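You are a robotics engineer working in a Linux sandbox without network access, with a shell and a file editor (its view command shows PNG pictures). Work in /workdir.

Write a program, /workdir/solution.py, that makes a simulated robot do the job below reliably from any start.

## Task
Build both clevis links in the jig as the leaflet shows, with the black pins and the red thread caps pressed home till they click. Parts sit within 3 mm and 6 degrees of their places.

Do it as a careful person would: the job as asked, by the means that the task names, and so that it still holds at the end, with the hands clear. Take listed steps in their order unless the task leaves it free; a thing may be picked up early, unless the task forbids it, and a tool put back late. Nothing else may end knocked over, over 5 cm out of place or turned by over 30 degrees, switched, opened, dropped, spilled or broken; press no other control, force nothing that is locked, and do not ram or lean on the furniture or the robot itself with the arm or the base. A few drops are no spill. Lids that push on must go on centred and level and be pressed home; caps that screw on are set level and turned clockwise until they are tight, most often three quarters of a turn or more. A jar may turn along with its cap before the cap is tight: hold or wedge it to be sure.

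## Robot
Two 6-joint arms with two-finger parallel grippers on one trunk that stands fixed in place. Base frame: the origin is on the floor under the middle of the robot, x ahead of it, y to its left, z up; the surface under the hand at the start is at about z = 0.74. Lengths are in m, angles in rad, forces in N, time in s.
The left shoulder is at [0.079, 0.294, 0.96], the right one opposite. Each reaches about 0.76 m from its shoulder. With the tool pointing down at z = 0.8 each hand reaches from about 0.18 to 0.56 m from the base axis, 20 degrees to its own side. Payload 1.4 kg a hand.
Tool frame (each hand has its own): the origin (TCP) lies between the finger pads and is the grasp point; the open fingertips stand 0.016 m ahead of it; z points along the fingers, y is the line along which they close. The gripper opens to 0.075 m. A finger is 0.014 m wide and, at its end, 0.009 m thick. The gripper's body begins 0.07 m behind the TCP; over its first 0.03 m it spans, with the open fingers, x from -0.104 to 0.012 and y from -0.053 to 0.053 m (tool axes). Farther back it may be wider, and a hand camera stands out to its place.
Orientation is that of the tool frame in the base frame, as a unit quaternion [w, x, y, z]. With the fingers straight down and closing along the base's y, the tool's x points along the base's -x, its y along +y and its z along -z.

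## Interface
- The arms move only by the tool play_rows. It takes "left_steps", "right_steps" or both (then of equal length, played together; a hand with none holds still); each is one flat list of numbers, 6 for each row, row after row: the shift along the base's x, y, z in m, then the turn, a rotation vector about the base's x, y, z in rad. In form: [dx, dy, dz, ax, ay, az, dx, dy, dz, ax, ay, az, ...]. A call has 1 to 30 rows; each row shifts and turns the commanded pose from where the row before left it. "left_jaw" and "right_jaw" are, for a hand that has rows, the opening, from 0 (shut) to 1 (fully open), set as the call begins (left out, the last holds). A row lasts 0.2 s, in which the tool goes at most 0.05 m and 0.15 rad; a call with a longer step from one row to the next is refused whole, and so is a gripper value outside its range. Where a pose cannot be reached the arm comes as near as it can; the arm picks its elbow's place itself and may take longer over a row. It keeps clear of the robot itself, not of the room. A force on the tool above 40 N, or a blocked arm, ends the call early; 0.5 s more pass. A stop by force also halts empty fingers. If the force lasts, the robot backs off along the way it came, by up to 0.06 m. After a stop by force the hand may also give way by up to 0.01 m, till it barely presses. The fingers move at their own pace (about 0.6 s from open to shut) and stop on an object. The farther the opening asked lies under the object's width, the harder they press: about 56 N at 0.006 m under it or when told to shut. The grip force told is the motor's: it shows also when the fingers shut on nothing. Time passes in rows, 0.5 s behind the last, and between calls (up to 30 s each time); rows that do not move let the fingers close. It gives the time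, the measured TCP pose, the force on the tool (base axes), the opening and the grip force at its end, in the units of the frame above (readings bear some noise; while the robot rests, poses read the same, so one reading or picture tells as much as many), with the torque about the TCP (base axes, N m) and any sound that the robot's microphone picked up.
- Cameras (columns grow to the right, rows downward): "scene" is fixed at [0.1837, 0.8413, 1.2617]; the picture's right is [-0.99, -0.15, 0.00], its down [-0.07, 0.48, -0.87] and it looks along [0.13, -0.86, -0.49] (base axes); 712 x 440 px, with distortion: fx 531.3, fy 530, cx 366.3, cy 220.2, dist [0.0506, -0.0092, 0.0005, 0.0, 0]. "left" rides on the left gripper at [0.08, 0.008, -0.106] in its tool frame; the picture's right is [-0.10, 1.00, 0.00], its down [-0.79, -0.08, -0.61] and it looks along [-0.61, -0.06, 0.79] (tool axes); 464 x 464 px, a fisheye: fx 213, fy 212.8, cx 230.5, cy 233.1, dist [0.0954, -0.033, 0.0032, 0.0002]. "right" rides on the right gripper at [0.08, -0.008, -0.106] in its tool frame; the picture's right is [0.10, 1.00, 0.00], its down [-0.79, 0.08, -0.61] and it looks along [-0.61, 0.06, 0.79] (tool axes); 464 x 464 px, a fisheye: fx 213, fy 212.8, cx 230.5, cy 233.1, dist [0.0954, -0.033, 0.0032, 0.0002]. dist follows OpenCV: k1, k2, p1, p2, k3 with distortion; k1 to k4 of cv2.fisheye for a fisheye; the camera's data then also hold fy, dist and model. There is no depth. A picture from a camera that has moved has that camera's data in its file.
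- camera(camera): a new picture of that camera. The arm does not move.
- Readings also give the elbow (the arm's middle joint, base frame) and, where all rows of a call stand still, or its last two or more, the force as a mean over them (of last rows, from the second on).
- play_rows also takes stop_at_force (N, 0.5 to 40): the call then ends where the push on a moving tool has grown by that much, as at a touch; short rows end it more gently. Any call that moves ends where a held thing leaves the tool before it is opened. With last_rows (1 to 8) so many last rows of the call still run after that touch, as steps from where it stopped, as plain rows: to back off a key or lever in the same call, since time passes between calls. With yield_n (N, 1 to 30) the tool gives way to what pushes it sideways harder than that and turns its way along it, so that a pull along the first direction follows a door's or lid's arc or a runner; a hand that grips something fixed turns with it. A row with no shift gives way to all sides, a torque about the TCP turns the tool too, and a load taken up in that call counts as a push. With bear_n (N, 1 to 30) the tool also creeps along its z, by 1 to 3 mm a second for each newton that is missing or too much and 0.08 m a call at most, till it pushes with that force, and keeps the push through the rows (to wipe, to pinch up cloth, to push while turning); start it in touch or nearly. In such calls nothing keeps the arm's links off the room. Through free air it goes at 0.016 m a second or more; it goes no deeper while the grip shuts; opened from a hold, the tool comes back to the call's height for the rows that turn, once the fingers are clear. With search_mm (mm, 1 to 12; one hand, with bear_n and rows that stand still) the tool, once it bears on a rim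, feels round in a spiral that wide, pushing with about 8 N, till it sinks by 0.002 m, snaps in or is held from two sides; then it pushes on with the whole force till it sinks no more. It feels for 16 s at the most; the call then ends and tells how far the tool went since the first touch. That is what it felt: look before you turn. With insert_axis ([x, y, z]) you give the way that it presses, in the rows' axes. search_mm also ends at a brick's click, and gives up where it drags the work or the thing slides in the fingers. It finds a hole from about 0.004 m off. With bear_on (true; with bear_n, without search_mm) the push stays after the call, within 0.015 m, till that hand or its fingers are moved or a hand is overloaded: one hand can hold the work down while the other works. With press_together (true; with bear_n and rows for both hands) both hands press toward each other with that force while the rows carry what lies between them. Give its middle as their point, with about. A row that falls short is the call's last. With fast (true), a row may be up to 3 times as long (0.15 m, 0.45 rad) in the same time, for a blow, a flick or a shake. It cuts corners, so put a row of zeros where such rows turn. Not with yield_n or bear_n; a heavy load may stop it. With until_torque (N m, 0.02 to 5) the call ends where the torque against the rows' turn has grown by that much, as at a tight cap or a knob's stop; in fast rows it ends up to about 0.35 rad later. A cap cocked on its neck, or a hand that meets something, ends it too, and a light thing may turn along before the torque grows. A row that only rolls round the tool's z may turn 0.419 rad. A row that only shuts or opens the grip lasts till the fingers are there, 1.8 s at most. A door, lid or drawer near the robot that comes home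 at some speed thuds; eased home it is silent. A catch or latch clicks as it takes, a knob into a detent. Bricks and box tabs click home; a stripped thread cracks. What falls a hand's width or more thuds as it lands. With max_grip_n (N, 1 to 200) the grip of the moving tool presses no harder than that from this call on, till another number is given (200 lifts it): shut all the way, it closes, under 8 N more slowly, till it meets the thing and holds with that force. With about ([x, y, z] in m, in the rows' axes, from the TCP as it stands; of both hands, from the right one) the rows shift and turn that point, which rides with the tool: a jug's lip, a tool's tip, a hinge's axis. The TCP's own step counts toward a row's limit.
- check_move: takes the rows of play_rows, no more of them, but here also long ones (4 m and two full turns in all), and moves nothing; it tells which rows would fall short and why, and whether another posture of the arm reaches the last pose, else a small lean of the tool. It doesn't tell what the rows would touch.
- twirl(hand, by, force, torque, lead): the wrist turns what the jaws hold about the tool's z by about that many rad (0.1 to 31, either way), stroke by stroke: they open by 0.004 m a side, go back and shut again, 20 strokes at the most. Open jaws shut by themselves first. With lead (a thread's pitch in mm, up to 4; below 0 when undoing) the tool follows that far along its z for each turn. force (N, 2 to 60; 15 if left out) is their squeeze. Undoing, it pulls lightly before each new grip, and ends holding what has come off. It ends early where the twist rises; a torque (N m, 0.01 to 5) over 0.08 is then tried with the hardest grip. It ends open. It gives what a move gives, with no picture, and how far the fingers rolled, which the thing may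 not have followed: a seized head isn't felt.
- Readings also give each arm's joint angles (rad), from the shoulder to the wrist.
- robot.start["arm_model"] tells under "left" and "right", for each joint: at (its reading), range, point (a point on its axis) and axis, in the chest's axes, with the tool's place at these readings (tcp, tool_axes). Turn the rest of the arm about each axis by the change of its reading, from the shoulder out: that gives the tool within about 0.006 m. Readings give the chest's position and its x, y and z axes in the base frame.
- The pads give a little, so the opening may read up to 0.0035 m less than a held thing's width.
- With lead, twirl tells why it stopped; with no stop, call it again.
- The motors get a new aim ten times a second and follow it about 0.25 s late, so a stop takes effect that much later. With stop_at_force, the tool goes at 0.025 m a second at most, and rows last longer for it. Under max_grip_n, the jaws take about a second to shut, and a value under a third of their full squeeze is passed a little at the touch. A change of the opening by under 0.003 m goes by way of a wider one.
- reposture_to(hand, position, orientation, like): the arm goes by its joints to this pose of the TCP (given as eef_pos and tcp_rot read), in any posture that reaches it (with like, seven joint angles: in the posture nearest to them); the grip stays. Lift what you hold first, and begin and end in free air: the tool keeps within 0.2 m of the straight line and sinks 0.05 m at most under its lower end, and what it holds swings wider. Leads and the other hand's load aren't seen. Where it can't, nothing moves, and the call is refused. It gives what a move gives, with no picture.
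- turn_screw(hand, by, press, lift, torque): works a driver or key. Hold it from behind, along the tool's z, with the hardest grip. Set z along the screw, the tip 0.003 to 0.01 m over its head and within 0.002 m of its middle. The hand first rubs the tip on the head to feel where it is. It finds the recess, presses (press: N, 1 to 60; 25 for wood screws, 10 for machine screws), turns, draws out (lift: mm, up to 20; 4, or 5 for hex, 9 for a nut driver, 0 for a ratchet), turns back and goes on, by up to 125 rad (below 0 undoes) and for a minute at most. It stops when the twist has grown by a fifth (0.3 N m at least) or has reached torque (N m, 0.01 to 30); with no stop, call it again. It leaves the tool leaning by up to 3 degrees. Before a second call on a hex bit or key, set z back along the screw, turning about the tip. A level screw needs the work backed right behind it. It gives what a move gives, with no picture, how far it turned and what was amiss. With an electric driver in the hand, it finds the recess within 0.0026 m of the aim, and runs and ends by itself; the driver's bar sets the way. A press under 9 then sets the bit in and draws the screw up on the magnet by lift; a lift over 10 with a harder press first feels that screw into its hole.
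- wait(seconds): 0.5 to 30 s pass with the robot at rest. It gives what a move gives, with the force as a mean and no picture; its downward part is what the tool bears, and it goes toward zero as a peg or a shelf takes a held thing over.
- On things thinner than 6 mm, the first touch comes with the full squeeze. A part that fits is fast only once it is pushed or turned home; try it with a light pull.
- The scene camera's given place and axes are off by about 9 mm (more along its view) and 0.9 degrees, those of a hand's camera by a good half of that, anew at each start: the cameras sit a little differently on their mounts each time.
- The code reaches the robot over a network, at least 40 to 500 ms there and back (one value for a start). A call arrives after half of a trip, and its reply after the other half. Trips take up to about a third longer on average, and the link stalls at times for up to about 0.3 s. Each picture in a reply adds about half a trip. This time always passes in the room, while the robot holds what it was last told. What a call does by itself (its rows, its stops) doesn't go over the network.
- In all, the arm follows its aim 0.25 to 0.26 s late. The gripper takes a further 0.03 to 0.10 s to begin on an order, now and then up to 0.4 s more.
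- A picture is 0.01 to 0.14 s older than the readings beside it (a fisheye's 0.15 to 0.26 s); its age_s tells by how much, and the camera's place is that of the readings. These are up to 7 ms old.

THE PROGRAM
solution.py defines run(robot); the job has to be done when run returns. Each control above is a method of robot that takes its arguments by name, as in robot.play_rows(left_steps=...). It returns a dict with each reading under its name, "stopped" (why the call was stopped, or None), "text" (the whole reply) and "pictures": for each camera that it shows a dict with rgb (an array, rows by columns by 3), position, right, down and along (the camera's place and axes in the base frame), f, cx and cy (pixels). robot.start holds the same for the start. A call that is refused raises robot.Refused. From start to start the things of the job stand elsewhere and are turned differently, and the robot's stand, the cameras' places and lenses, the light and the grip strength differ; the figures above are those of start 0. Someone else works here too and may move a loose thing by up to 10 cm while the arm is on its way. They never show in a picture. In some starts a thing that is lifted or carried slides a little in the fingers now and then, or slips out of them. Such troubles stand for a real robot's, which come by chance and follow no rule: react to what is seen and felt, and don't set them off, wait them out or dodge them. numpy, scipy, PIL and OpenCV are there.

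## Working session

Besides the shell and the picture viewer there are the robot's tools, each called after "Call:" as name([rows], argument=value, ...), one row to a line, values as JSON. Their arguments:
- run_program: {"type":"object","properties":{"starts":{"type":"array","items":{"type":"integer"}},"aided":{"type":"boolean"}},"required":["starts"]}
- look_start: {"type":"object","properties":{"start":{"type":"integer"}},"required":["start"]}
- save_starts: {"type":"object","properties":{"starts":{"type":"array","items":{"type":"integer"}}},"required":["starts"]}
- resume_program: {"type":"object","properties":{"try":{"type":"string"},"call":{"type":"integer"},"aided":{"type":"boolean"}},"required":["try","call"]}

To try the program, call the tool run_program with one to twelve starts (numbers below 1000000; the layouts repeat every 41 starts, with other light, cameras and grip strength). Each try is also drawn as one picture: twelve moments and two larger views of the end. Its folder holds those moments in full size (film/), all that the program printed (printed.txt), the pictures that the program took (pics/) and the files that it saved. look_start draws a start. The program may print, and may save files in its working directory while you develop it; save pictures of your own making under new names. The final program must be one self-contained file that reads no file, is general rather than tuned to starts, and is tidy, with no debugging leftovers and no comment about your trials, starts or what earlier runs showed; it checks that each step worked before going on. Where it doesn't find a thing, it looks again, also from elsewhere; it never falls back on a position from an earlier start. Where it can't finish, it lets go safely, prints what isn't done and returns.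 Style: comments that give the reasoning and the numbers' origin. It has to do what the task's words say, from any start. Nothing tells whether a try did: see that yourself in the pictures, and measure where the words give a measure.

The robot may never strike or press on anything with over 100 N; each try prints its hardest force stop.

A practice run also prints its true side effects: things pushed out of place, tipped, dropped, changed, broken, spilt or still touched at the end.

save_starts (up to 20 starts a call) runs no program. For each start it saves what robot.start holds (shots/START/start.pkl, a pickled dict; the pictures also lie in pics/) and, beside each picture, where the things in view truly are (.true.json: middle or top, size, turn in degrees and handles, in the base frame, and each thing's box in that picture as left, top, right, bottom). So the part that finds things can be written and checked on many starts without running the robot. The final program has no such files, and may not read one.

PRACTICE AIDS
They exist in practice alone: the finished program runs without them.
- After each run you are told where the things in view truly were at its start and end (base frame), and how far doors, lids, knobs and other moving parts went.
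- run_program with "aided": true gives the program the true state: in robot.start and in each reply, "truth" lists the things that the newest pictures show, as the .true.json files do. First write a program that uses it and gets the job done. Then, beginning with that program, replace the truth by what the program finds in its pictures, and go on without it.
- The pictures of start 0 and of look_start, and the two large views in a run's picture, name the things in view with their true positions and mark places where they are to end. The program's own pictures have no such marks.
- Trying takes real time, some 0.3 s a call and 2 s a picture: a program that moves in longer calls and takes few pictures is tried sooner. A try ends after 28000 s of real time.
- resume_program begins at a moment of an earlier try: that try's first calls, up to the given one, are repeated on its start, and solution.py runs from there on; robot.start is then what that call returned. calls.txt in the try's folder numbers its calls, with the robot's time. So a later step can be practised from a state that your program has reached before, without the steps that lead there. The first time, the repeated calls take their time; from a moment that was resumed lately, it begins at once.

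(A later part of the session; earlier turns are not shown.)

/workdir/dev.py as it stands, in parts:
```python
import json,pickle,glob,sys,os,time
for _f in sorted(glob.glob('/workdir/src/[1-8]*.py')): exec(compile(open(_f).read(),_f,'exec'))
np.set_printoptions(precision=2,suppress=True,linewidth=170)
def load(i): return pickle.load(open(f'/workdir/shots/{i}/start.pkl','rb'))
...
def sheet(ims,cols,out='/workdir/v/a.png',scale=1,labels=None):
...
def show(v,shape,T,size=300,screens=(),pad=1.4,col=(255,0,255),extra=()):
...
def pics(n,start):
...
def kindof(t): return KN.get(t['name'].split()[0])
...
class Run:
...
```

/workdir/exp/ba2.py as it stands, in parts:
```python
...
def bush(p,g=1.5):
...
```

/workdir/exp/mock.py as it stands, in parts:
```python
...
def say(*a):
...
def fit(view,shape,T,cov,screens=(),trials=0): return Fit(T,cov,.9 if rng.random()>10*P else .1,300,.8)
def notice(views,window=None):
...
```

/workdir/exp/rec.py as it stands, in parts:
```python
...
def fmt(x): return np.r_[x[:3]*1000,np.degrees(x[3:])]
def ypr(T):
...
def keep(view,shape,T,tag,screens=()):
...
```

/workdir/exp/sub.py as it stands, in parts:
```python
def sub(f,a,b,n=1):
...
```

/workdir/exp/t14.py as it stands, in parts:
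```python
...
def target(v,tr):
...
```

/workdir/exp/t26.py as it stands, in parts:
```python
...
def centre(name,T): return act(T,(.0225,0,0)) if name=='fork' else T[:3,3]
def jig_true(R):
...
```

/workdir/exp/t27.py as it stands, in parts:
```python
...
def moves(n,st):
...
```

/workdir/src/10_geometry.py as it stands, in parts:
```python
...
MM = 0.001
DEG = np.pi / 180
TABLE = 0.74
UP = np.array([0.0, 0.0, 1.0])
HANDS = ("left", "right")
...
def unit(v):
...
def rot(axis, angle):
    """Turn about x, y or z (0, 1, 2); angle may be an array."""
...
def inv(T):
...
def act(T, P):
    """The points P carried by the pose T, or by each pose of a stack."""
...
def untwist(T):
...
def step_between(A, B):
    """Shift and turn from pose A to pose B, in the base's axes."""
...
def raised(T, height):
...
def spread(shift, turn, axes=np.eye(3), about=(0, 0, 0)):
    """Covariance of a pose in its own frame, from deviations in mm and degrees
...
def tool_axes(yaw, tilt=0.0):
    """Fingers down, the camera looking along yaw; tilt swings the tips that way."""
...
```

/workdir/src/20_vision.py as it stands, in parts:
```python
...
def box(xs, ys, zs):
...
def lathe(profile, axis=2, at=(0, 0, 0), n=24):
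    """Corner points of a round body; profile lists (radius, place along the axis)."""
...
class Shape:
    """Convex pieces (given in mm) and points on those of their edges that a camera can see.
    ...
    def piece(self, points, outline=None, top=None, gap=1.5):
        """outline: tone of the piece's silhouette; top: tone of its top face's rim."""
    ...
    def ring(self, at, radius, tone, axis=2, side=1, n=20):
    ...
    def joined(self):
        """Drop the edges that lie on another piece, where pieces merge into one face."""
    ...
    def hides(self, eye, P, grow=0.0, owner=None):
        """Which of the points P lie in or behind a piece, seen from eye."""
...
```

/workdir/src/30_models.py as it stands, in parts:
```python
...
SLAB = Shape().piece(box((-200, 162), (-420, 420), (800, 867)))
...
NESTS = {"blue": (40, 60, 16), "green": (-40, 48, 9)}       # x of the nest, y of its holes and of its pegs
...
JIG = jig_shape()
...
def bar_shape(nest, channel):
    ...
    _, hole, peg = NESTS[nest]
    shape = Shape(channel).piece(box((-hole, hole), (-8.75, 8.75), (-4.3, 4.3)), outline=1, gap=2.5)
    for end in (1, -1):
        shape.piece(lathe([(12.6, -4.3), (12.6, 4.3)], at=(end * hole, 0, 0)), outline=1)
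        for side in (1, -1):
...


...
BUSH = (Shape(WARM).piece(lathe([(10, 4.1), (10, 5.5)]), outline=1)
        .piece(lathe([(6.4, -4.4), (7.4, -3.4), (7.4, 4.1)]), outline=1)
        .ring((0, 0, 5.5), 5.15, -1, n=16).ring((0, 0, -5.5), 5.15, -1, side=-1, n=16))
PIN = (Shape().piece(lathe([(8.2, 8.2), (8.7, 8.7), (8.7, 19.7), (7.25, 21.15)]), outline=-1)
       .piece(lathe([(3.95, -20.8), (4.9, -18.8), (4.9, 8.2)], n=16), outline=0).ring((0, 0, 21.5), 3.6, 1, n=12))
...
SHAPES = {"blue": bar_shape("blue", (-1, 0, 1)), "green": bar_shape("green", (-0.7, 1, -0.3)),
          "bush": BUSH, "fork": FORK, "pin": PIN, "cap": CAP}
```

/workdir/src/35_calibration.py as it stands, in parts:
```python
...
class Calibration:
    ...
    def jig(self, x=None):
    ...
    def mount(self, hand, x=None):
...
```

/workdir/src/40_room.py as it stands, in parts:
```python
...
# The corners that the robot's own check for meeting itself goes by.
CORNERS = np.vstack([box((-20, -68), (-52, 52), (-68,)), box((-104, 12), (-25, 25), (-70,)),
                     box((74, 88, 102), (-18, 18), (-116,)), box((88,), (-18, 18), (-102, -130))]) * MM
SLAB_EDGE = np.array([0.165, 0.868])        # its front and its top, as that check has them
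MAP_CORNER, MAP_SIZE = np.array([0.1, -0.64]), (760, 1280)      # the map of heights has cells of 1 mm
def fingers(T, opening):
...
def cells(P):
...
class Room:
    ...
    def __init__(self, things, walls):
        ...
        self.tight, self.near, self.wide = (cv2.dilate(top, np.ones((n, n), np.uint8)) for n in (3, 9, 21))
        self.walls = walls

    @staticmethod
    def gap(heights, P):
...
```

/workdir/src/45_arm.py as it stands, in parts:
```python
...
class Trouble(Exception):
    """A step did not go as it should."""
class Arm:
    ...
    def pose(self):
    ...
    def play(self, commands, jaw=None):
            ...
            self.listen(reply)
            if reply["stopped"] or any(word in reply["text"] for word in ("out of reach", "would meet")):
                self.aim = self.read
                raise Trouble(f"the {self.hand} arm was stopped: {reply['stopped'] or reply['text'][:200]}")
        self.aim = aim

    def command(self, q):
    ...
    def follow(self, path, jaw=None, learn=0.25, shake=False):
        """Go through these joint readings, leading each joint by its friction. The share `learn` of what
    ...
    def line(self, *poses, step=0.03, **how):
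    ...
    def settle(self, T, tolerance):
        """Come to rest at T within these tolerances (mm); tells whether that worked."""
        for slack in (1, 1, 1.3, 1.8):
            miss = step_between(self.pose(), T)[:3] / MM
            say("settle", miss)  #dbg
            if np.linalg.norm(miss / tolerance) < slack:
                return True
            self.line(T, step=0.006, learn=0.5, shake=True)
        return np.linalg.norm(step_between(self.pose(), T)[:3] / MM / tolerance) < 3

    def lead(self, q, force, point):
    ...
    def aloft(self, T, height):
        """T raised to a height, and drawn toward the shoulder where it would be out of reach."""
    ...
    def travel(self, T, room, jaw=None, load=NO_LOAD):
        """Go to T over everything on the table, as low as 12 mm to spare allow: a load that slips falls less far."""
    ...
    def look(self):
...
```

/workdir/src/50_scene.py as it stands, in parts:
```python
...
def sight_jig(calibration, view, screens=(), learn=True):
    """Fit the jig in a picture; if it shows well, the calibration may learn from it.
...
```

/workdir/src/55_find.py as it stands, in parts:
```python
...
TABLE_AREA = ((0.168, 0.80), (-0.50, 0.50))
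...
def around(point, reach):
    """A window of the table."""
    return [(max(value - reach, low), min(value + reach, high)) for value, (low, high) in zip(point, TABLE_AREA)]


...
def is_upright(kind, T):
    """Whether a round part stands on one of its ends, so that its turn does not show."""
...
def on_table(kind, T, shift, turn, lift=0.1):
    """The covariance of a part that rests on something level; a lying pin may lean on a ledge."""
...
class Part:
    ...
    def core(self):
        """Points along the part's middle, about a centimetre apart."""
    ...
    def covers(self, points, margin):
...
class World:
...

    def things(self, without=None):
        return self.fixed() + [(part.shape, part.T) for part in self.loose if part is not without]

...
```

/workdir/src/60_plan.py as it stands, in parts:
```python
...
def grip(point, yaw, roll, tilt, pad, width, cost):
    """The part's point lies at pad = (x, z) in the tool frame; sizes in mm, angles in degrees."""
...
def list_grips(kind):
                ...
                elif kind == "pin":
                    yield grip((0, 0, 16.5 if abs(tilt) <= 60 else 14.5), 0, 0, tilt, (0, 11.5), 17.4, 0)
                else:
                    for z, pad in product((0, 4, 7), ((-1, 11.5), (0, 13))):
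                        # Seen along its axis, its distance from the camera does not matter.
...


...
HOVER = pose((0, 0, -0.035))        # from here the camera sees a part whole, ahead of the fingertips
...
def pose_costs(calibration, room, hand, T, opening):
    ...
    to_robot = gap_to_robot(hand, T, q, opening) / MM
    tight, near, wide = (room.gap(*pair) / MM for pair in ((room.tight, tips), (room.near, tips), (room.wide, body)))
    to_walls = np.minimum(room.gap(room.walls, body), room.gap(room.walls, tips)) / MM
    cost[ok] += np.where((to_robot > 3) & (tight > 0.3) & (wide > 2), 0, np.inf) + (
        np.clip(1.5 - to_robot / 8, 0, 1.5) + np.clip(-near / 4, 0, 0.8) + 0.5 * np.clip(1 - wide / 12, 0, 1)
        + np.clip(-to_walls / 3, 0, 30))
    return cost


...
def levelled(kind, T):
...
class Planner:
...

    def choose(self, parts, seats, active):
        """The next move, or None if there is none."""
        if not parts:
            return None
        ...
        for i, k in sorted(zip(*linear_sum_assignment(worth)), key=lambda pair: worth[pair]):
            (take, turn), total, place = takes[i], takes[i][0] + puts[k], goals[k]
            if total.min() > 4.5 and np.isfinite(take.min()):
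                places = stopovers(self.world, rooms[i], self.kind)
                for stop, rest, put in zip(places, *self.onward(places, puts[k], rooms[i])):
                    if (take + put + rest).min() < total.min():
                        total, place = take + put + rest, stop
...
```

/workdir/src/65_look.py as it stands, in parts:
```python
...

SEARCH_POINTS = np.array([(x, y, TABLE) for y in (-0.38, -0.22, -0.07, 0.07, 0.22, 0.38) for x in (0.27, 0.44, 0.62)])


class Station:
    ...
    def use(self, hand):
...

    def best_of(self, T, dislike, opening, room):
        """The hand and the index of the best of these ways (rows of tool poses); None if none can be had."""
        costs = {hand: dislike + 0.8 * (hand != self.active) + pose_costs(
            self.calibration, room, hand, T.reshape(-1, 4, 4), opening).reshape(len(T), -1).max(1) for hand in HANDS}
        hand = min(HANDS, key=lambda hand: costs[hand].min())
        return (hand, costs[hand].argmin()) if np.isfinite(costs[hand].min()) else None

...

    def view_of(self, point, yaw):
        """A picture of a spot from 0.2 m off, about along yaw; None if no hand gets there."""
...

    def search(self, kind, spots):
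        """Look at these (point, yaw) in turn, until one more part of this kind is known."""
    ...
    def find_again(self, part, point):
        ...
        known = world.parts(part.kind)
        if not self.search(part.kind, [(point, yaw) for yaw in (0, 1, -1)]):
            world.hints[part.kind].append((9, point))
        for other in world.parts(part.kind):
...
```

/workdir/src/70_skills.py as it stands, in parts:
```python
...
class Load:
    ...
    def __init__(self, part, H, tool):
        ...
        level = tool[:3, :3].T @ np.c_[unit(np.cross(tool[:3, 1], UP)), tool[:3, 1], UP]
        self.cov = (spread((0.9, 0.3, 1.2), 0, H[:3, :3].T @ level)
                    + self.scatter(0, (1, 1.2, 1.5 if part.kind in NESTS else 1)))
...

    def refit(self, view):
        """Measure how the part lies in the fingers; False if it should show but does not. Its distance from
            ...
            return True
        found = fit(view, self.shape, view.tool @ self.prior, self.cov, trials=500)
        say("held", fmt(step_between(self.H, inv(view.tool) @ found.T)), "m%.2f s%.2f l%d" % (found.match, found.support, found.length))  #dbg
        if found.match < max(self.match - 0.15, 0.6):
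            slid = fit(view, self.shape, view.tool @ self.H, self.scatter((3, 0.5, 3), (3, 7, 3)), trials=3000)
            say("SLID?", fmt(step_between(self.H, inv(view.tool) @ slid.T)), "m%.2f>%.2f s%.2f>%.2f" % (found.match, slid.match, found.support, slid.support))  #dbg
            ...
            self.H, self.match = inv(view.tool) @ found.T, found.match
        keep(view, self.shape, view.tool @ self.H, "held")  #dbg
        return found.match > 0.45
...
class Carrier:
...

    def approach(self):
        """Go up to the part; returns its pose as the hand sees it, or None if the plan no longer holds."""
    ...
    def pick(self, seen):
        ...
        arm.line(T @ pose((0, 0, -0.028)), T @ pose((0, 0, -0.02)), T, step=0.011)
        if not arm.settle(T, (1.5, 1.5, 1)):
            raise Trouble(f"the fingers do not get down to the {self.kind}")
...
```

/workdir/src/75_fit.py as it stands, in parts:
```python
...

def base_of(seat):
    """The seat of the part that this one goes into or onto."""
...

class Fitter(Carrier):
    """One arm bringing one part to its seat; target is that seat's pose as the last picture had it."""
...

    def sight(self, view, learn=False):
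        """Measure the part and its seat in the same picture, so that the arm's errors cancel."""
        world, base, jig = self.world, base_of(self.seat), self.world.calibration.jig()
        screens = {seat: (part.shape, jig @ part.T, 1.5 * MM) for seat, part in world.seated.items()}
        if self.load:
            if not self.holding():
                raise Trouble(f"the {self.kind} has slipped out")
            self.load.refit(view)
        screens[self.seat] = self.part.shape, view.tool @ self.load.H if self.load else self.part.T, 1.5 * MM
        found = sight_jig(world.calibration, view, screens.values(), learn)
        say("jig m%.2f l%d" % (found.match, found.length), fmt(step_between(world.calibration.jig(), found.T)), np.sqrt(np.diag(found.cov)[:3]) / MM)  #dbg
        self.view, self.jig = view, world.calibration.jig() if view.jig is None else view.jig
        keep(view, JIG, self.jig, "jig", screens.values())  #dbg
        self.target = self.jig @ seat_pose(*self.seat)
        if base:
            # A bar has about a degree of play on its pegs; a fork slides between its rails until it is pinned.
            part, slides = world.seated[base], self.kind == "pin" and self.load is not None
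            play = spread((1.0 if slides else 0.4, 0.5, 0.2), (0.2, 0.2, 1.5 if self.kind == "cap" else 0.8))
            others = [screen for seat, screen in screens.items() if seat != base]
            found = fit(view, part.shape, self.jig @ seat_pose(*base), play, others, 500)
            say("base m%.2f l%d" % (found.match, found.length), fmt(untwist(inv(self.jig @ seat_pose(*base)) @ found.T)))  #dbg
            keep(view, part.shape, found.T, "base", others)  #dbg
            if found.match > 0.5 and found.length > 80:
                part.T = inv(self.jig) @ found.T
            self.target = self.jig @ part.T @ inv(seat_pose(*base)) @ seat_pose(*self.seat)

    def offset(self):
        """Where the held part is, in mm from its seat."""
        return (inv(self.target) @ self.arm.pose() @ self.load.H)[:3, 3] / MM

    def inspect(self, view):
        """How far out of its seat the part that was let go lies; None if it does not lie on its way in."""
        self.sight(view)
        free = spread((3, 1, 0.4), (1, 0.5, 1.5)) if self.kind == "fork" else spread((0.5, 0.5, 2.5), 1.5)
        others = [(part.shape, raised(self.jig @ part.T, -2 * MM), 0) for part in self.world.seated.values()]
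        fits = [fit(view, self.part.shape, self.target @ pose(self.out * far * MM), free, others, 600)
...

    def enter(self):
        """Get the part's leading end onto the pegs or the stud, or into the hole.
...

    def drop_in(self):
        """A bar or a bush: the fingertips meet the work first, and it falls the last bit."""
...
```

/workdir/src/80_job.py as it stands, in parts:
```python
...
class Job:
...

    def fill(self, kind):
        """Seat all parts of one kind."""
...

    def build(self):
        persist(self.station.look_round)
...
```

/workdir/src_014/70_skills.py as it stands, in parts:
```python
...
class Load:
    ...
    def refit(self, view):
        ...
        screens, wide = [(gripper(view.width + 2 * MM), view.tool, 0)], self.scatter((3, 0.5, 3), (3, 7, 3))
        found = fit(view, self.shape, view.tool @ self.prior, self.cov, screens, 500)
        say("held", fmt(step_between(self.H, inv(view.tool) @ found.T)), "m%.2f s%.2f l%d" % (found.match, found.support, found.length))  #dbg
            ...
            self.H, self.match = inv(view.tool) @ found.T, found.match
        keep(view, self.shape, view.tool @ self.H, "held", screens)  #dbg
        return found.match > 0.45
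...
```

```bash
cd /workdir; export OMP_NUM_THREADS=1; ./lg 17 8 596 640 " (settle|carry|jig|held|SLID.|width|line_up) " | cut -c1-100 | head -32; cat > exp/t38.py <<'E'
# last true poses of the parts on the jig, against their places
exec(open('/workdir/exp/t26.py').read().split("if __name__")[0])
for st in sys.argv[2:]:
    R=Run(int(sys.argv[1]),int(st));J=jig_true(R);last=R.pics[max(R.pics)]['truth'];out=[]
    for t in last:
        k=kindof(t)
        if not k: continue
        c=np.array(t['centre']);opts=[]
        for s in seats_of(k):
            T=J@seat_pose(*s);p=centre(k,T) if k!='cap' else act(T,(0,0,.0025));opts.append((np.linalg.norm(c-p),s,(c-p)/MM))
        d,s,e=min(opts,key=lambda o:o[0]);yaw=(t['yaw']+0)%180-90 if k in('fork','blue','green') else 0
        if d>.0018 or abs(yaw)>2.5: out.append('%s%s%+d %s %d'%(k[:2],s[1][0],s[2],e.round().astype(int) if d<.03 else 'away',yaw))
    print(st,len(last),' | '.join(o for o in out if 'away' not in o),'away',sum('away' in o for o in out))
E
python3 exp/t38.py 17 3 7 8 12 16
```

```text
 596 1236 HOME ('pin', 'blue', -1)
 596 1236 MOVE ('pin', 'green', -1) right cost 0.3 w17 [ 0.36 -0.32 0.76] -60/0/0 direct
 599 1244 first [-0.26 -0.83 -0. -0.26 0.29 -0. ] True
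 601 1247 hover [ 0.45 0.3 -0.5 0.05 0.12 -0. ] m0.96 s0.77 l131
 607 1256 base m0.66 l273 [-1.34 0.42 0.01 -0.03 -0.04 0.16]
 609 1260 base m0.67 l284 [-1.05 0.39 0.02 -0. -0.07 0.24]
 610 1263 advance [ 0. 0. 21.7] [-0.96 -0.94 24.37] []
 611 1265 advance [ 0. 0. 13.7] [-2.08 -1.1 23.6 ] []
 611 1265 BLOCKED [-2.08 -1.1 23.6 ] [ 0.3 0.42 -0.86] 0.00
 612 1267 advance [-2.08 -1.1 33.7 ] [-2.58 -0.94 31.58] []
 614 1270 base m0.65 l270 [-0.01 0.4 0.05 -0.02 -0.08 0.15]
 616 1273 base m0.67 l297 [ 0.31 0.46 0.05 -0.01 -0.08 0.22]
 618 1277 base m0.65 l275 [ 1.32 0.33 0.08 -0. -0.1 0.63]
 620 1280 base m0.69 l295 [ 1.59 0.24 0.06 -0.02 -0.09 0.58]
 621 1283 advance [ 0. 0. 21.7] [-0.67 0.31 29.57] []
 621 1283 BLOCKED [-0.67 0.31 29.57] [ 0.3 0.41 -0.86] 0.00
 622 1284 advance [-0.67 0.31 33.7 ] [ 0.75 -1.14 33.4 ] []
 624 1287 base m0.71 l282 [ 1.51 0.34 0.05 -0.03 -0.06 0.46]
 626 1291 base m0.65 l289 [ 1.59 0.35 0.07 -0.02 -0.08 0.57]
 627 1294 advance [ 0. 0. 21.7] [-0.65 0.81 28.8 ] []
 627 1294 BLOCKED [-0.65 0.81 28.8 ] [ 0.3 0.41 -0.86] 0.00
 628 1295 advance [-0.65 0.81 33.7 ] [-0.64 0.53 34.26] []
 630 1298 base m0.67 l293 [ 1.54 0.35 0.07 -0.03 -0.08 0.62]
 632 1302 base m0.66 l283 [ 1.55 0.38 0.05 0.02 -0.07 0.58]
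 633 1304 advance [ 0.57 -0.41 21.7 ] [-1.82 -0.7 27.8 ] []
 633 1304 BLOCKED [-1.82 -0.7 27.8 ] [ 0.29 0.41 -0.86] 0.00
 634 1306 advance [-1.82 -0.7 33.7 ] [-1.24 -1.64 31.98] []
 636 1309 base m0.65 l292 [ 1.6 0.26 0.09 0.01 -0.12 0.67]
 637 1311 advance [-0.57 0.41 21.7 ] [-0.84 0.48 28.36] []
 637 1311 BLOCKED [-0.84 0.48 28.36] [ 0.29 0.41 -0.86] -0.50
 638 1313 advance [-0.84 0.48 33.7 ] [ 1.25 -0.02 32.49] []
 640 1316 base m0.65 l273 [ 1.67 0.16 0.05 -0. -0.1 0.78]
3 16 fob-1 [ 0 -1  0] -15 | fob+1 [ 7 16  1] -63 away 4
7 16  away 0
8 16 bug-1 [-2  0  1] 0 | grg+0 [0 0 0] -3 away 7
12 16 fob-1 [ 0 -1  0] -4 away 0
16 16 fob-1 [ 0 -1  0] -5 away 4
```

```bash
cd /workdir; cat exp/sub.py
cp -r src src_017; cat > /tmp/e.py <<'E'
exec(open('/workdir/exp/sub.py').read())
import os;os.chdir('/workdir/src')
sub('30_models.py','''(-4.3, 4.3)), outline=1, gap=2.5)''','''(-4.3, 4.3)), outline=1, top=0, gap=2.5)''')
sub('30_models.py','''at=(end * hole, 0, 0)), outline=1)''','''at=(end * hole, 0, 0)), outline=1, top=0)''')
sub('40_room.py','''CORNERS = np.vstack([box((-20, -68), (-52, 52), (-68,)), box((-104, 12), (-25, 25), (-70,)),
''','''CORNERS = np.vstack([box((-20, -68), (-52, 52), (-68,)), box((-104, 12), (-25, 25), (-70,)),
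                     box((-104,), (-48, 48), (-100,)), box((-94,), (-16, 16), (-150,)),
''')
sub('45_arm.py','''            if reply["stopped"] or any(word in reply["text"] for word in ("out of reach", "would meet")):
                self.aim = self.read
                raise Trouble(f"the {self.hand} arm was stopped: {reply['stopped'] or reply['text'][:200]}")
        self.aim = aim
''','''            if reply["stopped"]:
                self.aim = self.read
                raise Trouble(f"the {self.hand} arm was stopped: {reply['stopped']}")
            if "out of reach" in reply["text"]:
                # The robot went on from as near as it got. A few millimetres are made up by the moves that follow.
                self.aim = self.command(self.q)
                if i + 30 < len(rows) or np.linalg.norm(self.aim[:3, 3] - aim[:3, 3]) > 0.015:
                    raise Trouble(f"the {self.hand} arm fell short of a pose")
                return
        self.aim = aim
''')
sub('45_arm.py','''        """Come to rest at T within these tolerances (mm); tells whether that worked."""
        for slack in (1, 1, 1.3, 1.8):
            miss = step_between(self.pose(), T)[:3] / MM
            say("settle", miss)  #dbg
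            if np.linalg.norm(miss / tolerance) < slack:
                return True
            self.line(T, step=0.006, learn=0.5, shake=True)
        return np.linalg.norm(step_between(self.pose(), T)[:3] / MM / tolerance) < 3
''','''        """Come to rest at T within these tolerances (mm); tells whether that worked. The fingertips may touch
        the table there, so the joints are shaken a little above it and the last bit is gone slowly."""
        for slack in (1, 1.4, 2, 3):
            self.line(raised(T, 5 * MM), step=0.008, learn=0.5 * (slack == 1), shake=True)
            self.line(T, step=0.0025, learn=0.5)
            miss = step_between(self.pose(), T)[:3] / MM
            say("settle", miss)  #dbg
            if np.linalg.norm(miss / tolerance) < slack:
                return True
        return False
''')
sub('55_find.py','''    """A window of the table."""
    return [(max(value - reach, low), min(value + reach, high)) for value, (low, high) in zip(point, TABLE_AREA)]
''','''    """A window of the table; a part that was moved may lie a little under the slab."""
    return [(max(value - reach, low - 0.05), min(value + reach, high + 0.05))
            for value, (low, high) in zip(point, TABLE_AREA)]
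''')
sub('60_plan.py','''    tight, near, wide = (room.gap(*pair) / MM for pair in ((room.tight, tips), (room.near, tips), (room.wide, body)))
''','''    tight, near, wide, by_pins = (room.gap(*pair) / MM for pair in (
        (room.tight, tips), (room.near, tips), (room.wide, body), (room.by_pins, tips)))
''')
sub('60_plan.py','''        + np.clip(-to_walls / 3, 0, 30))
''','''        + np.clip(-by_pins / 8, 0, 1.2) + np.clip(-to_walls / 3, 0, 30))
''')
sub('40_room.py','''        self.walls = walls
''','''        # A pin that stands on its tip falls at the least touch, so it is given a wide berth if that can be had.
        self.walls, self.by_pins = walls, np.zeros_like(top)
        for shape, T in things:
            if shape is PIN and T[2, 2] > 0.9 and T[2, 3] < TABLE + 24 * MM:
                cv2.circle(self.by_pins, cells(T[:3, 3])[::-1].tolist(), 26, TABLE + 50 * MM, -1)
''')
s=open('65_look.py').read()
a=s.index('    def view_of(');b=s.index('    def search(')
s=s[:a]+'''    def lookouts(self, point, axes, opening, room):
        """Tool poses with these axes from which the camera sees a point: the poses, their lines of sight,
        and how little they are liked."""
        R, own = np.repeat(axes, len(SIGHTS), 0), np.tile(SIGHTS, (len(axes), 1))
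        sights = (R @ own[..., None])[..., 0]
        T = pose(point - sights - R @ (0.08, 0, -0.106), R)
        tips = fingers(T, opening)[:, :16]
        clear = ((room.gap(room.wide, tips) > 0.015) & (tips[..., 2].min(1) > TABLE + 0.05)
                 & ~SLAB.hides(point, point - sights, 0.014))
        behind = room.gap(room.near, point - sights[:, None] * np.linspace(0.1, 0.5, 12)[:, None]) < 0
        flat = np.maximum(np.arccos(-unit(sights)[:, 2]) / DEG - 35, 0)
        dislike = 3 * behind + 0.04 * flat + 10 * np.linalg.norm(own, axis=1) + 4 * np.abs(own[:, 1])
        return T[clear], unit(sights[clear]), dislike[clear]

    def view_of(self, point, yaw):
        """A picture of a spot from 0.2 m off, about along yaw; None if no hand gets there."""
        room = self.room()
        T, sights, dislike = self.lookouts(point, LOOKING, 0.02, room)
        # The spot is wanted in the open middle of the picture, 25 degrees from straight down.
        wish = rot(2, yaw) @ (0.42, 0, -0.91)
        dislike += 3 * np.linalg.norm(sights - wish, axis=1) + 2 * np.linalg.norm(T[:, :3, :3] @ (-0.35, 0, 0.94) - sights, axis=1)
        best = self.best_of(T, dislike, 0.02, room)
        if best:
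            arm = self.use(best[0])
            arm.travel(T[best[1]], room, 0.02)
            return arm.look()

'''+s[b:]
s=s.replace('''SEARCH_POINTS = np.array([(x, y, TABLE) for y in (-0.38, -0.22, -0.07, 0.07, 0.22, 0.38) for x in (0.27, 0.44, 0.62)])
''','''SEARCH_POINTS = np.array([(x, y, TABLE) for y in (-0.38, -0.22, -0.07, 0.07, 0.22, 0.38) for x in (0.15, 0.3, 0.46, 0.62)])
# Axes of the tool for looking, and where in them the camera has a free view past the fingers.
LOOKING = np.array([tool_axes(yaw * DEG, tilt * DEG) for yaw in range(-105, 106, 15) for tilt in range(-20, 51, 10)])
SIGHTS = np.array([far * unit((-np.tan(ahead * DEG), aside, 1))
                   for far in (0.175, 0.2, 0.23) for ahead in (-7, 6, 18, 28) for aside in (-0.5, 0, 0.5)])
''')
s=s.replace('''        if not self.search(part.kind, [(point, yaw) for yaw in (0, 1, -1)]):
''','''        under_slab = [(np.array([0.15, point[1], TABLE]), 0)] * int(point[0] < 0.28)
        if not self.search(part.kind, [(point, 0)] + under_slab + [(point, 1), (point, -1)]):
''')
s=s.replace('''    def best_of(self, T, dislike, opening, room):
        """The hand and the index of the best of these ways (rows of tool poses); None if none can be had."""
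        costs = {hand: dislike + 0.8 * (hand != self.active) + pose_costs(
            self.calibration, room, hand, T.reshape(-1, 4, 4), opening).reshape(len(T), -1).max(1) for hand in HANDS}
        hand = min(HANDS, key=lambda hand: costs[hand].min())
''','''    def best_of(self, T, dislike, opening, room, hands=HANDS):
        """The hand and the index of the best of these ways (rows of tool poses); None if none can be had."""
        if not len(T):
            return None
        costs = {hand: dislike + 0.8 * (hand != self.active) + pose_costs(
            self.calibration, room, hand, T.reshape(-1, 4, 4), opening).reshape(len(T), -1).max(1) for hand in hands}
        hand = min(hands, key=lambda hand: costs[hand].min())
''')
open('65_look.py','w').write(s)

s=open('70_skills.py').read()
a=s.index('    def approach(');b=s.index('        if not arm.settle(T, (1.5')
s=s[:a]+'''    def first_look(self, hover, opening):
        """A picture of the part along another line than from the pose hover, if it can be with the wrist as there."""
        station, middle, room = self.station, self.part.middle(), self.world.room(self.part)
        T, sights, dislike = station.lookouts(middle, np.vstack([hover[None, :3, :3], LOOKING]), opening, room)
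        parallax = np.arccos(np.clip(sights @ unit(middle - act(hover, (0.08, 0, -0.106))), -1, 1)) / DEG
        turn = np.linalg.norm(T[:, :3, :3] - hover[:3, :3], axis=(1, 2))
        best = station.best_of(T, dislike + np.maximum(40 - parallax, 0) / 10 + turn, opening, room, [self.arm.hand])
        say("lookout", best and ypr(T[best[1]]), best and "parallax %.0f steep %.0f" % (parallax[best[1]], np.arccos(-sights[best[1], 2]) / DEG))  #dbg
        self.arm.travel(T[best[1]] if best else self.arm.aloft(raised(hover, 0.05), 0), self.world.room(), opening)
        return self.arm.look()

    def approach(self):
        """Go up to the part; returns its pose as the hand sees it, or None if the plan no longer holds."""
        arm, world, move, part = self.arm, self.world, self.move, self.part
        opening, planned = move.width + SPARE, part.T
        first = self.first_look(part.T @ move.G @ HOVER, opening)
        world.notice([first], around(part.middle(), 0.06))
        keep(first, part.shape, part.T, "hover")  #dbg
        say("first", fmt(step_between(planned, part.T)), part.seen_in is first)  #dbg
        if part not in world.loose or part.seen_in is not first:
            return None
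        T, room = part.T @ move.G, world.room(part)
        if not np.isfinite(pose_costs(world.calibration, room, arm.hand, raised(T, 3 * MM)[None], opening)[0]):
            return None
        arm.travel(raised(T @ HOVER, 0.02), world.room())
        arm.line(T @ HOVER, step=0.01)
        # Away from the jig the hand's height over the table is known to only some 3 mm, so the part's distance is
        # taken from where the two lines of sight cross. The move between the pictures is good to 0.6 mm.
        seen, cov = part.T, on_table(self.kind, part.T, 3, 2, lift=2.5)
        around_it = [(shape, at, 0) for shape, at in world.things(part)[1:]]
        for view in (first, arm.look()):
            found = fit(view, part.shape, seen, cov, around_it, 800)
            keep(view, part.shape, found.T, "hover")  #dbg
            say("hover", fmt(step_between(part.T, found.T)), "m%.2f s%.2f l%d" % (found.match, found.support, found.length))  #dbg
            if found.match > 0.5:
                seen, cov = found.T, found.cov + spread(0.6, 0.3)
            elif view is not first and found.length > 40 and not SLAB.hides(view.T[:3, 3], part.middle()[None], 0.02)[0]:
                return None         # it has been moved meanwhile
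        return seen

    def pick(self, seen):
        arm, move, part = self.arm, self.move, self.part
        T = seen @ move.G
        arm.line(T @ pose((0, 0, -0.028)), raised(T @ pose((0, 0, -0.015)), 5 * MM), step=0.011)
'''+s[b:]
s=s.replace('''    def refit(self, view):''','''    def refit(self, view, screens=()):''')
s=s.replace("view.tool @ self.prior, self.cov, trials=500)","view.tool @ self.prior, self.cov, screens, 500)")
s=s.replace("self.scatter((3, 0.5, 3), (3, 7, 3)), trials=3000)","self.scatter((3, 0.5, 3), (3, 7, 3)), screens, 3000)")
s=s.replace('''keep(view, self.shape, view.tool @ self.H, "held")''','''keep(view, self.shape, view.tool @ self.H, "held", screens)''')
s=s.replace("(spread((0.9, 0.3, 1.2), 0,","(spread((0.8, 0.3, 0.8), 0,")
open('70_skills.py','w').write(s)

s=open('75_fit.py').read()
a=s.index('def base_of(');b=s.index('class Fitter(')
s=s[:a]+'''def bases_of(seat):
    """The seats of the parts that this one goes into or onto, the one that it meets first coming last."""
    kind, nest, end = seat
    bar, fork = (nest, nest, 0), ("fork", nest, end)
    return {"bush": [bar], "pin": [bar, fork], "cap": [fork]}.get(kind, [])


'''+s[b:]
a=s.index('    def sight(');b=s.index('    def offset(')
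s=s[:a]+'''    def sight(self, view, learn=False):
        """Measure the part and its seat in the same picture, so that the arm's errors cancel."""
        world = self.world
        if self.load and not self.holding():
            raise Trouble(f"the {self.kind} has slipped out")

        def screens(jig, without=None):
            own = view.tool @ self.load.H if self.load else self.part.T
            return ([(part.shape, jig @ part.T, 1.5 * MM) for seat, part in world.seated.items() if seat != without]
                    + [(self.part.shape, own, 1.5 * MM)] * (without != self.seat))

        found = sight_jig(world.calibration, view, screens(world.calibration.jig()), learn)
        say("jig m%.2f l%d" % (found.match, found.length), fmt(step_between(world.calibration.jig(), found.T)), np.sqrt(np.diag(found.cov)[:3]) / MM)  #dbg
        self.view, self.jig = view, world.calibration.jig() if view.jig is None else view.jig
        keep(view, JIG, self.jig, "jig", screens(self.jig))  #dbg
        if self.load:
            self.load.refit(view, screens(self.jig, self.seat))
        self.target = self.jig @ seat_pose(*self.seat)
        for base in bases_of(self.seat):
            # On its pegs a bar can turn by 3 degrees. A fork slides between its rails until it is pinned.
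            part, slides = world.seated[base], self.kind == "pin" and self.load is not None
            play = spread((0.3, 0.3, 0.2), (0.2, 0.2, 1.6)) if base[0] in NESTS else spread(
                (2 if slides else 0.4, 0.9, 0.2), (0.2, 0.2, 2))
            found = fit(view, part.shape, self.jig @ seat_pose(*base), play, screens(self.jig, base), 1000)
            say("base m%.2f l%d" % (found.match, found.length), fmt(untwist(inv(self.jig @ seat_pose(*base)) @ found.T)), base[0])  #dbg
            keep(view, part.shape, found.T, "base", screens(self.jig, base))  #dbg
            if found.match > 0.5 and found.length > 80:
                part.T = inv(self.jig) @ found.T
            self.target = self.seat_on(base)

    def seat_on(self, base):
        """The seat's pose as it lies on that seated part."""
        return self.jig @ self.world.seated[base].T @ inv(seat_pose(*base)) @ seat_pose(*self.seat)

'''+s[b:]
a=s.index('    def enter(');b=s.index('    def drop_in(')
s=s[:a]+'''    def go_in(self, aim):
        """From just before the mouth, feel whether the part goes in at aim; returns how far it got."""
        mouth = MOUTH[self.kind]
        at = self.advance(aim - (6 if self.kind == "pin" else 8) * UP)
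        if self.kind == "pin" and at[2] < mouth - 2.5:
            # Once it is in the fork's upper ear, the pin draws the fork into line with the bush.
            self.target = self.seat_on(bases_of(self.seat)[0])
            self.advance(aim - 6 * UP)
        if self.kind in CLICKING and at[2] < mouth - 2.5:
            at = self.advance(aim - 16 * UP)
        return at

    def enter(self):
        """Get the part's leading end onto the pegs or the stud, or into the hole.

        The chamfers catch it from about a millimetre off. Pictures tell its place well but for its distance
        from the camera, so each miss is used to weigh how much farther it may truly be."""
        mouth, farther, taken = MOUTH[self.kind], np.linspace(-6, 6, 25), 0
        odds = (1 + (farther / 1.7) ** 2) ** -1.5
        for count, aside in enumerate((0, 0, 0, 0.7, -0.7, 0, 0.7, -0.7, 1.3, -1.3)):
            own = unit(self.load.H[:3, 3] - self.world.calibration.mount(self.arm.hand)[:3, 3])
            ray = self.target[:3, :3].T @ self.arm.pose()[:3, :3] @ own
            aim = aside * unit(np.cross(ray, UP)) + mouth * UP
            self.line_up(aim + 3.5 * UP, (0.8, 0.8, 2.5))
            at = self.go_in(aim)
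            if at[2] < mouth - (10 if self.kind in CLICKING else 3):
                return
            miss = at - mouth * UP + np.outer(farther - taken, ray)
            odds *= 1 - 0.8 * np.exp(-(miss[:, :2] ** 2).sum(1) / 2)
            if count < 3 and at[2] > mouth - 4:
                # It stands on the rim, or up to 1 mm lower on a chamfer; a bar gives way by 2 mm more.
                beyond = miss[:, 2] - np.clip(miss[:, 2], -3 if self.kind == "bush" else -1, 0.3)
                odds *= 0.1 + np.exp(-beyond ** 2)
            best = farther[np.convolve(odds, np.ones(3), "same").argmax()]
            say("BLOCKED", at, ray, best)  #dbg
            self.advance(at * (1, 1, 0) + (mouth + 4) * UP)
            self.load.shift(own * (best - taken) * MM)
            taken = best
        raise Trouble(f"the {self.kind} does not go in")

'''+s[b:]
open('75_fit.py','w').write(s)
E
python3 /tmp/e.py; cat exp/mock.py | head -50; grep -n "view" src/80_job.py; grep -n "self.view" src/*.py
```

```text
def sub(f,a,b,n=1):
    f='/workdir/'+f;s=open(f).read();assert s.count(a)>=1,(f,a)
    if n==1: assert s.count(a)==1,(f,a,s.count(a))
    open(f,'w').write(s.replace(a,b))
exec(open('/workdir/dev.py').read());exec(open('/workdir/exp/fake.py').read());exec(open('/workdir/exp/rec.py').read().split('REC=')[0])
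st=int(sys.argv[1]);P=float(sys.argv[2]);rng=np.random.default_rng(st);CNT={}
def say(*a):
    CNT[a[0].split()[0]]=CNT.get(a[0].split()[0],0)+1
    if len(sys.argv)>3 and a[0] in('MOVE','PUSH','TROUBLE','NO MOVE','STUCK','TROUBLE again'): print(*a)
class F(Fake):
    def play_rows(s,**k):
        d=super().play_rows(**k);f=job.fitter
        for h in HANDS:
            if k.get(h+'_jaw')==0 and f and sys._getframe(3).f_code.co_name=='pick': s.w[h]=d[h+'_gripper_width']=f.move.width-.001
        if sys._getframe(3).f_code.co_name=='press' and rng.random()<.5-4*P: d['heard']='snap'
        if rng.random()<P: d['stopped']='mock'
        return d
r=F(st);job=Job(r);W=pickle.load(open('/workdir/exp/worlds.pkl','rb'))[st];W.hints={k:[] for k in SHAPES};S=job.station;S.world=W;S.calibration.__dict__.update(W.calibration.__dict__);W.calibration=S.calibration
W.loose=[Part(p.kind,p.T) for p in W.loose];TRUE=list(W.loose)
S.look_round=lambda:S.park()
def fit(view,shape,T,cov,screens=(),trials=0): return Fit(T,cov,.9 if rng.random()>10*P else .1,300,.8)
def notice(views,window=None):
    for p in TRUE:
        if p not in W.loose and p not in W.seated.values() and not(job.fitter.load and job.fitter.part is p): W.loose.append(p)
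    for p in W.loose: p.seen_in=views[0]
W.notice=notice
t0=time.time();job.build();job.leave();print(st,'undone',job.undone(),'sim %.0f cpu %.0f'%(r.t,time.time()-t0),CNT)
src/20_vision.py:175:        self.view, self.P, self.uv, self.tone = view, P[keep], uv[keep], tone[keep]
src/65_look.py:87:            view = self.view_of(np.r_[point[:2], TABLE], yaw)
src/75_fit.py:28:        self.view = self.jig = self.target = None
src/75_fit.py:44:        self.view, self.jig = view, world.calibration.jig() if view.jig is None else view.jigTraceback (most recent call last):
  File "/tmp/e.py", line 3, in <module>
    sub('30_models.py','''(-4.3, 4.3)), outline=1, gap=2.5)''','''(-4.3, 4.3)), outline=1, top=0, gap=2.5)''')
    ~~~^^^^^^^^^^^^^^^^^^^^^^^^^^^^^^^^^^^^^^^^^^^^^^^^^^^^^^^^^^^^^^^^^^^^^^^^^^^^^^^^^^^^^^^^^^^^^^^^^^^^^^^
  File "<string>", line 2, in sub
FileNotFoundError: [Errno 2] No such file or directory: '/workdir/30_models.py'
```

```bash
cd /workdir; export OMP_NUM_THREADS=1; sed -i "s/^sub('/sub('src\//" /tmp/e.py; python3 /tmp/e.py; sed -i 's/self.view = self.jig = self.target = None/self.jig = self.target = None/; s/self.view, self.jig = view, world.calibration.jig() if/self.jig = world.calibration.jig() if/' src/75_fit.py
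cat > exp/t39.py <<'E'
# base fits of the bars with and without the top rim, against the truth
exec(open('/workdir/dev.py').read())
def old(nest,channel):
    _, hole, peg = NESTS[nest]
    shape = Shape(channel).piece(box((-hole, hole), (-8.75, 8.75), (-4.3, 4.3)), outline=1, gap=2.5)
    for end in (1, -1):
        shape.piece(lathe([(12.6, -4.3), (12.6, 4.3)], at=(end * hole, 0, 0)), outline=1)
        for side in (1, -1):
            shape.ring((end * hole, 0, side * 4.3), 8.3, -1, side=side, n=16)
            shape.ring((end * peg, 0, side * 4.3), 3.9, -1, side=side, n=10)
    return shape.joined()
OLD={k:old(k,SHAPES[k].channel) for k in NESTS}
for st in (3,4,7,8,12,16,27):
    R=Run(17,st);E=[]
    for k in [k for k in R.kept if k['tag']=='base' and k['name'] in NESTS][::3]:
        K={x['tag']:x for x in R.kept if x['call']==k['call']};v=R.view(k['call']);t=[t for t in v.truth if kindof(t)==k['name']]
        if not t or t[0]['centre'][2]>.7635 or 'held' not in K: continue
        T0=K['jig']['T']@seat_pose(k['name'],k['name'],0);e=[]
        for sh,play in((OLD,spread((.4,.5,.2),(.2,.2,.8))),(OLD,spread((.3,.3,.2),(.2,.2,1.6))),(SHAPES,spread((.3,.3,.2),(.2,.2,1.6)))):
            f=fit(v,sh[k['name']],T0,play,[(BUSH,K['held']['T'],1.5*MM)],1000);d=fmt(untwist(inv(T0)@f.T));e.append([d[0],d[1],d[5]-(t[0]['yaw']%180-90),f.match])
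        E.append(e)
    E=np.array(E);print(st,len(E),*[np.r_[np.sqrt((E[:,i,:3]**2).mean(0)),E[:,i,3].mean()] for i in range(3)])
E
python3 exp/t39.py
```

```text
3 9 [0.39 1.24 0.63 0.75] [0.36 0.48 0.46 0.71] [0.37 0.27 0.35 0.76]
4 5 [0.34 1.07 0.25 0.66] [0.3  0.98 0.28 0.66] [0.31 0.29 0.21 0.68]
7 5 [0.61 0.43 0.38 0.72] [0.56 0.33 0.36 0.73] [0.51 0.21 0.3  0.78]
8 17 [0.29 1.06 0.31 0.63] [0.23 0.97 0.27 0.62] [0.25 0.25 0.3  0.63]
12 6 [0.61 0.47 0.27 0.74] [0.49 0.46 0.26 0.73] [0.36 0.15 0.22 0.74]
16 7 [0.27 0.59 0.3  0.63] [0.25 0.5  0.3  0.64] [0.22 0.3  0.27 0.72]
27 4 [0.22 1.35 0.66 0.77] [0.15 1.16 0.58 0.73] [0.2  0.33 0.38 0.66]
```

```bash
cd /workdir; export OMP_NUM_THREADS=1; cat > /tmp/e.py <<'E'
exec(open('/workdir/exp/sub.py').read())
sub('src/60_plan.py','''                    yield grip((0, 0, 16.5 if abs(tilt) <= 60 else 14.5), 0, 0, tilt, (0, 11.5), 17.4, 0)
''','''                    yield grip((0, 0, 16.5 if abs(tilt) <= 60 else 14.5), 0, 0, tilt, (0, 11.5), 17.4, 0)
                    yield grip((0, 0, -3), 0, 0, tilt, (0, 12.5), 9.8, 2)
''')
sub('src/60_plan.py','''    def choose(self, parts, seats, active):
        """The next move, or None if there is none."""
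''','''    def choose(self, parts, seats, active, aside=False):
        """The next move, or None if there is none. With aside, it only takes a part to a free spot."""
''')
sub('src/60_plan.py','''            (take, turn), total, place = takes[i], takes[i][0] + puts[k], goals[k]
''','''            (take, turn), total, place = takes[i], takes[i][0] + (np.inf if aside else puts[k]), goals[k]
''')
sub('src/60_plan.py','''                places = stopovers(self.world, rooms[i], self.kind)
                for stop, rest, put in zip(places, *self.onward(places, puts[k], rooms[i])):
                    if (take''','''                places = stopovers(self.world, self.room if aside else rooms[i], self.kind)
                for stop, rest, put in zip(places, *self.onward(places, puts[k], rooms[i])):
                    rest = min(rest, 20) if aside else rest
                    if (take''')
sub('src/55_find.py','''    def things(self, without=None):''','''    def beside(self, parts, margin):
        """The loose parts of other kinds that come within the margin of these."""
        return [other for other in self.loose
                if any(other.kind != part.kind and other.covers(part.core(), margin) for part in parts)]

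    def things(self, without=None):''')
s=open('/workdir/src/80_job.py').read()
a=s.index('    def fill(');b=s.index('    def build(')
s=s[:a]+'''    def plan(self, kind, seats):
        """The next move for these seats. A pin that has fallen onto one of the parts is taken away first,
        and so is any neighbour that leaves the fingers no room."""
        world, active = self.station.world, self.station.active
        parts = world.parts(kind)

        def aside(others):
            moves = (Planner(world, other.kind).choose([other], seats_of(other.kind)[:1], active, aside=True)
                     for other in others if other.failures < 4)
            return next(filter(None, moves), None)

        fallen = [pin for pin in world.beside(parts, 0.014) if pin.kind == "pin" and not is_upright("pin", pin.T)]
        return aside(fallen) or Planner(world, kind).choose(parts, seats, active) or aside(world.beside(parts, 0.05))

    def fill(self, kind):
        """Seat all parts of one kind."""
        station, world, yaws = self.station, self.station.world, [-0.3, 0.9, -1.1]
        for _ in range(5 * len(seats_of(kind)) + 8):
            seats = [seat for seat in seats_of(kind)
                     if seat not in world.seated and step_before(seat) in (None, *world.seated)]
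            if not seats or not yaws:
                return
            move = self.plan(kind, seats)
            if move:
                say("MOVE", move.goal.seat, move.hand, "cost %.1f w%.0f" % (move.cost, move.width / MM), move.part.T[:3, 3], ypr(move.part.T @ move.G), "direct" if move.place.seat else "via %s" % move.place.way[-1][:3, 3])  #dbg
                self.make(move)
                continue
            say("NO MOVE", kind, seats, [part.T[:3] for part in world.parts(kind)])  #dbg
            # Parts for which there is no move may have been seen wrongly.
            doubtful = [part for part in world.parts(kind) if part.failures < 3]
            for part in doubtful:
                persist(station.find_again, part, part.middle())
            if not doubtful and not persist(station.search_table, kind, yaws[0]):
                yaws.pop(0)

'''+s[b:]
open('/workdir/src/80_job.py','w').write(s)
E
python3 /tmp/e.py; python3 exp/mock.py 7 0.0 & python3 exp/mock.py 20 0.004 v | cut -c1-170 | tail -32; wait
```

```text
MOVE ('blue', 'blue', 0) left cost 0.3 w18 [0.45 0.4  0.74] 20/1/1 direct
MOVE ('green', 'green', 0) left cost 4.0 w25 [0.63 0.01 0.74] -65/6/38 direct
MOVE ('bush', 'blue', -1) right cost 0.3 w20 [ 0.36 -0.28  0.75] -90/0/0 direct
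MOVE ('bush', 'green', -1) right cost 0.0 w20 [ 0.43 -0.25  0.75] -50/0/0 direct
MOVE ('bush', 'green', 1) right cost 0.0 w20 [ 0.54 -0.31  0.75] 50/0/0 direct
MOVE ('bush', 'blue', 1) right cost 3.0 w20 [ 0.65 -0.23  0.75] 30/0/30 via [0.52 0.05 0.75]
MOVE ('bush', 'blue', 1) left cost 0.4 w20 [0.52 0.05 0.75] -140/0/-10 direct
MOVE ('fork', 'green', 1) left cost 0.0 w24 [0.44 0.25 0.75] -88/1/1 direct
PUSH left -1/0/0 27.030387401575734
MOVE ('fork', 'blue', 1) left cost 0.0 w24 [0.36 0.27 0.75] -70/-1/1 direct
PUSH left -1/0/0 27.01694279547197
MOVE ('fork', 'blue', -1) left cost 0.5 w24 [0.49 0.23 0.75] 82/0/19 direct
PUSH right -1/0/0 27.988256212741373
MOVE ('fork', 'green', -1) left cost 1.0 w24 [0.57 0.17 0.75] 84/0/0 direct
PUSH left -1/0/0 27.81313709675914
MOVE ('pin', 'blue', 1) left cost 0.1 w17 [0.55 0.12 0.76] -130/0/-10 direct
MOVE ('pin', 'blue', -1) right cost 0.3 w17 [ 0.31 -0.2   0.76] 30/0/0 direct
MOVE ('pin', 'green', 1) right cost 0.0 w17 [ 0.39 -0.18  0.76] 10/0/0 direct
MOVE ('pin', 'green', -1) right cost 1.4 w17 [ 0.65 -0.04  0.75] 2/0/42 direct
MOVE ('cap', 'green', -1) right cost 2.0 w16 [ 0.53 -0.23  0.75] -8/0/12 direct
MOVE ('cap', 'blue', -1) right cost 2.0 w16 [ 0.53 -0.19  0.75] -8/0/12 direct
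MOVE ('cap', 'blue', 1) left cost 3.5 w16 [ 0.55 -0.11  0.75] -7/0/46 direct
MOVE ('cap', 'green', 1) left cost 3.5 w16 [ 0.54 -0.15  0.75] -8/0/52 direct
TROUBLE the cap does not lie in the fingers as it should
MOVE ('cap', 'blue', -1) right cost 2.5 w16 [ 0.53 -0.19  0.75] -8/10/0 direct
MOVE ('cap', 'green', 1) left cost 4.1 w16 [ 0.54 -0.15  0.75] -8/0/52 direct
20 undone [] sim 899 cpu 25 {'MOVE': 21, 'lookout': 21, 'first': 21, 'hover': 42, 'settle': 51, 'width': 20, 'held': 62, 'jig': 55, 'SLID?': 6, 'line_up': 23, 'advance': 
7 undone [] sim 884 cpu 39 {'MOVE': 20, 'lookout': 20, 'first': 20, 'hover': 40, 'settle': 49, 'width': 20, 'held': 71, 'jig': 63, 'line_up': 31, 'advance': 42, 'press': 23, 'SEATED': 10, 'HOME': 18, 'base': 51, 'PUSH': 4}
```

```bash
cd /workdir; export OMP_NUM_THREADS=1; cat > /tmp/a.py <<'E'
exec(open('/workdir/dev.py').read())
np.set_printoptions(precision=3)
R=Run(17,20);s=R.L['snap'][1]
for k,T,f in s['loose']:
    if k in('pin','green') and T[0,3]>.6: print(k,T[:3,3],T[:3,2],T[:3,0])
W=pickle.load(open('/workdir/exp/worlds.pkl','rb'))[20];W.loose=[Part(p.kind,p.T) for p in W.loose]
b=W.beside(W.parts('green'),.014);print([(p.kind,p.T[:3,3],p.T[:3,2]) for p in b])
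for p in W.parts('pin'):
    if p.T[0,3]>.6:
        print(p.T[:3]);P=Planner(W,'pin');p.T=levelled('pin',p.T);c,t=P.costs([p.T],True,W.room(p));print(np.isfinite(c).sum(),c.min())
v=R.view(56);k=[T for k,T,f in s['loose'] if k=='pin' and T[0,3]>.6][0]
sheet([show(v,PIN,k,400,pad=2.5)]+[show(R.view(c),PIN,k,400,pad=2.5) for c in (5,11,)],3)
E
python3 /tmp/a.py
```

```text
green [0.628 0.008 0.744] [0.014 0.    1.   ] [ 0.001  1.    -0.   ]
pin [ 0.649 -0.04   0.749] [-0.997 -0.039  0.068] [-0.067 -0.009 -0.998]
[('pin', array([ 0.648, -0.041,  0.749]), array([-0.997, -0.037,  0.066]))]
[[-0.066  0.037 -0.997  0.648]
 [-0.001 -0.999 -0.037 -0.041]
 [-0.998 -0.002  0.066  0.749]]
0 inf
```

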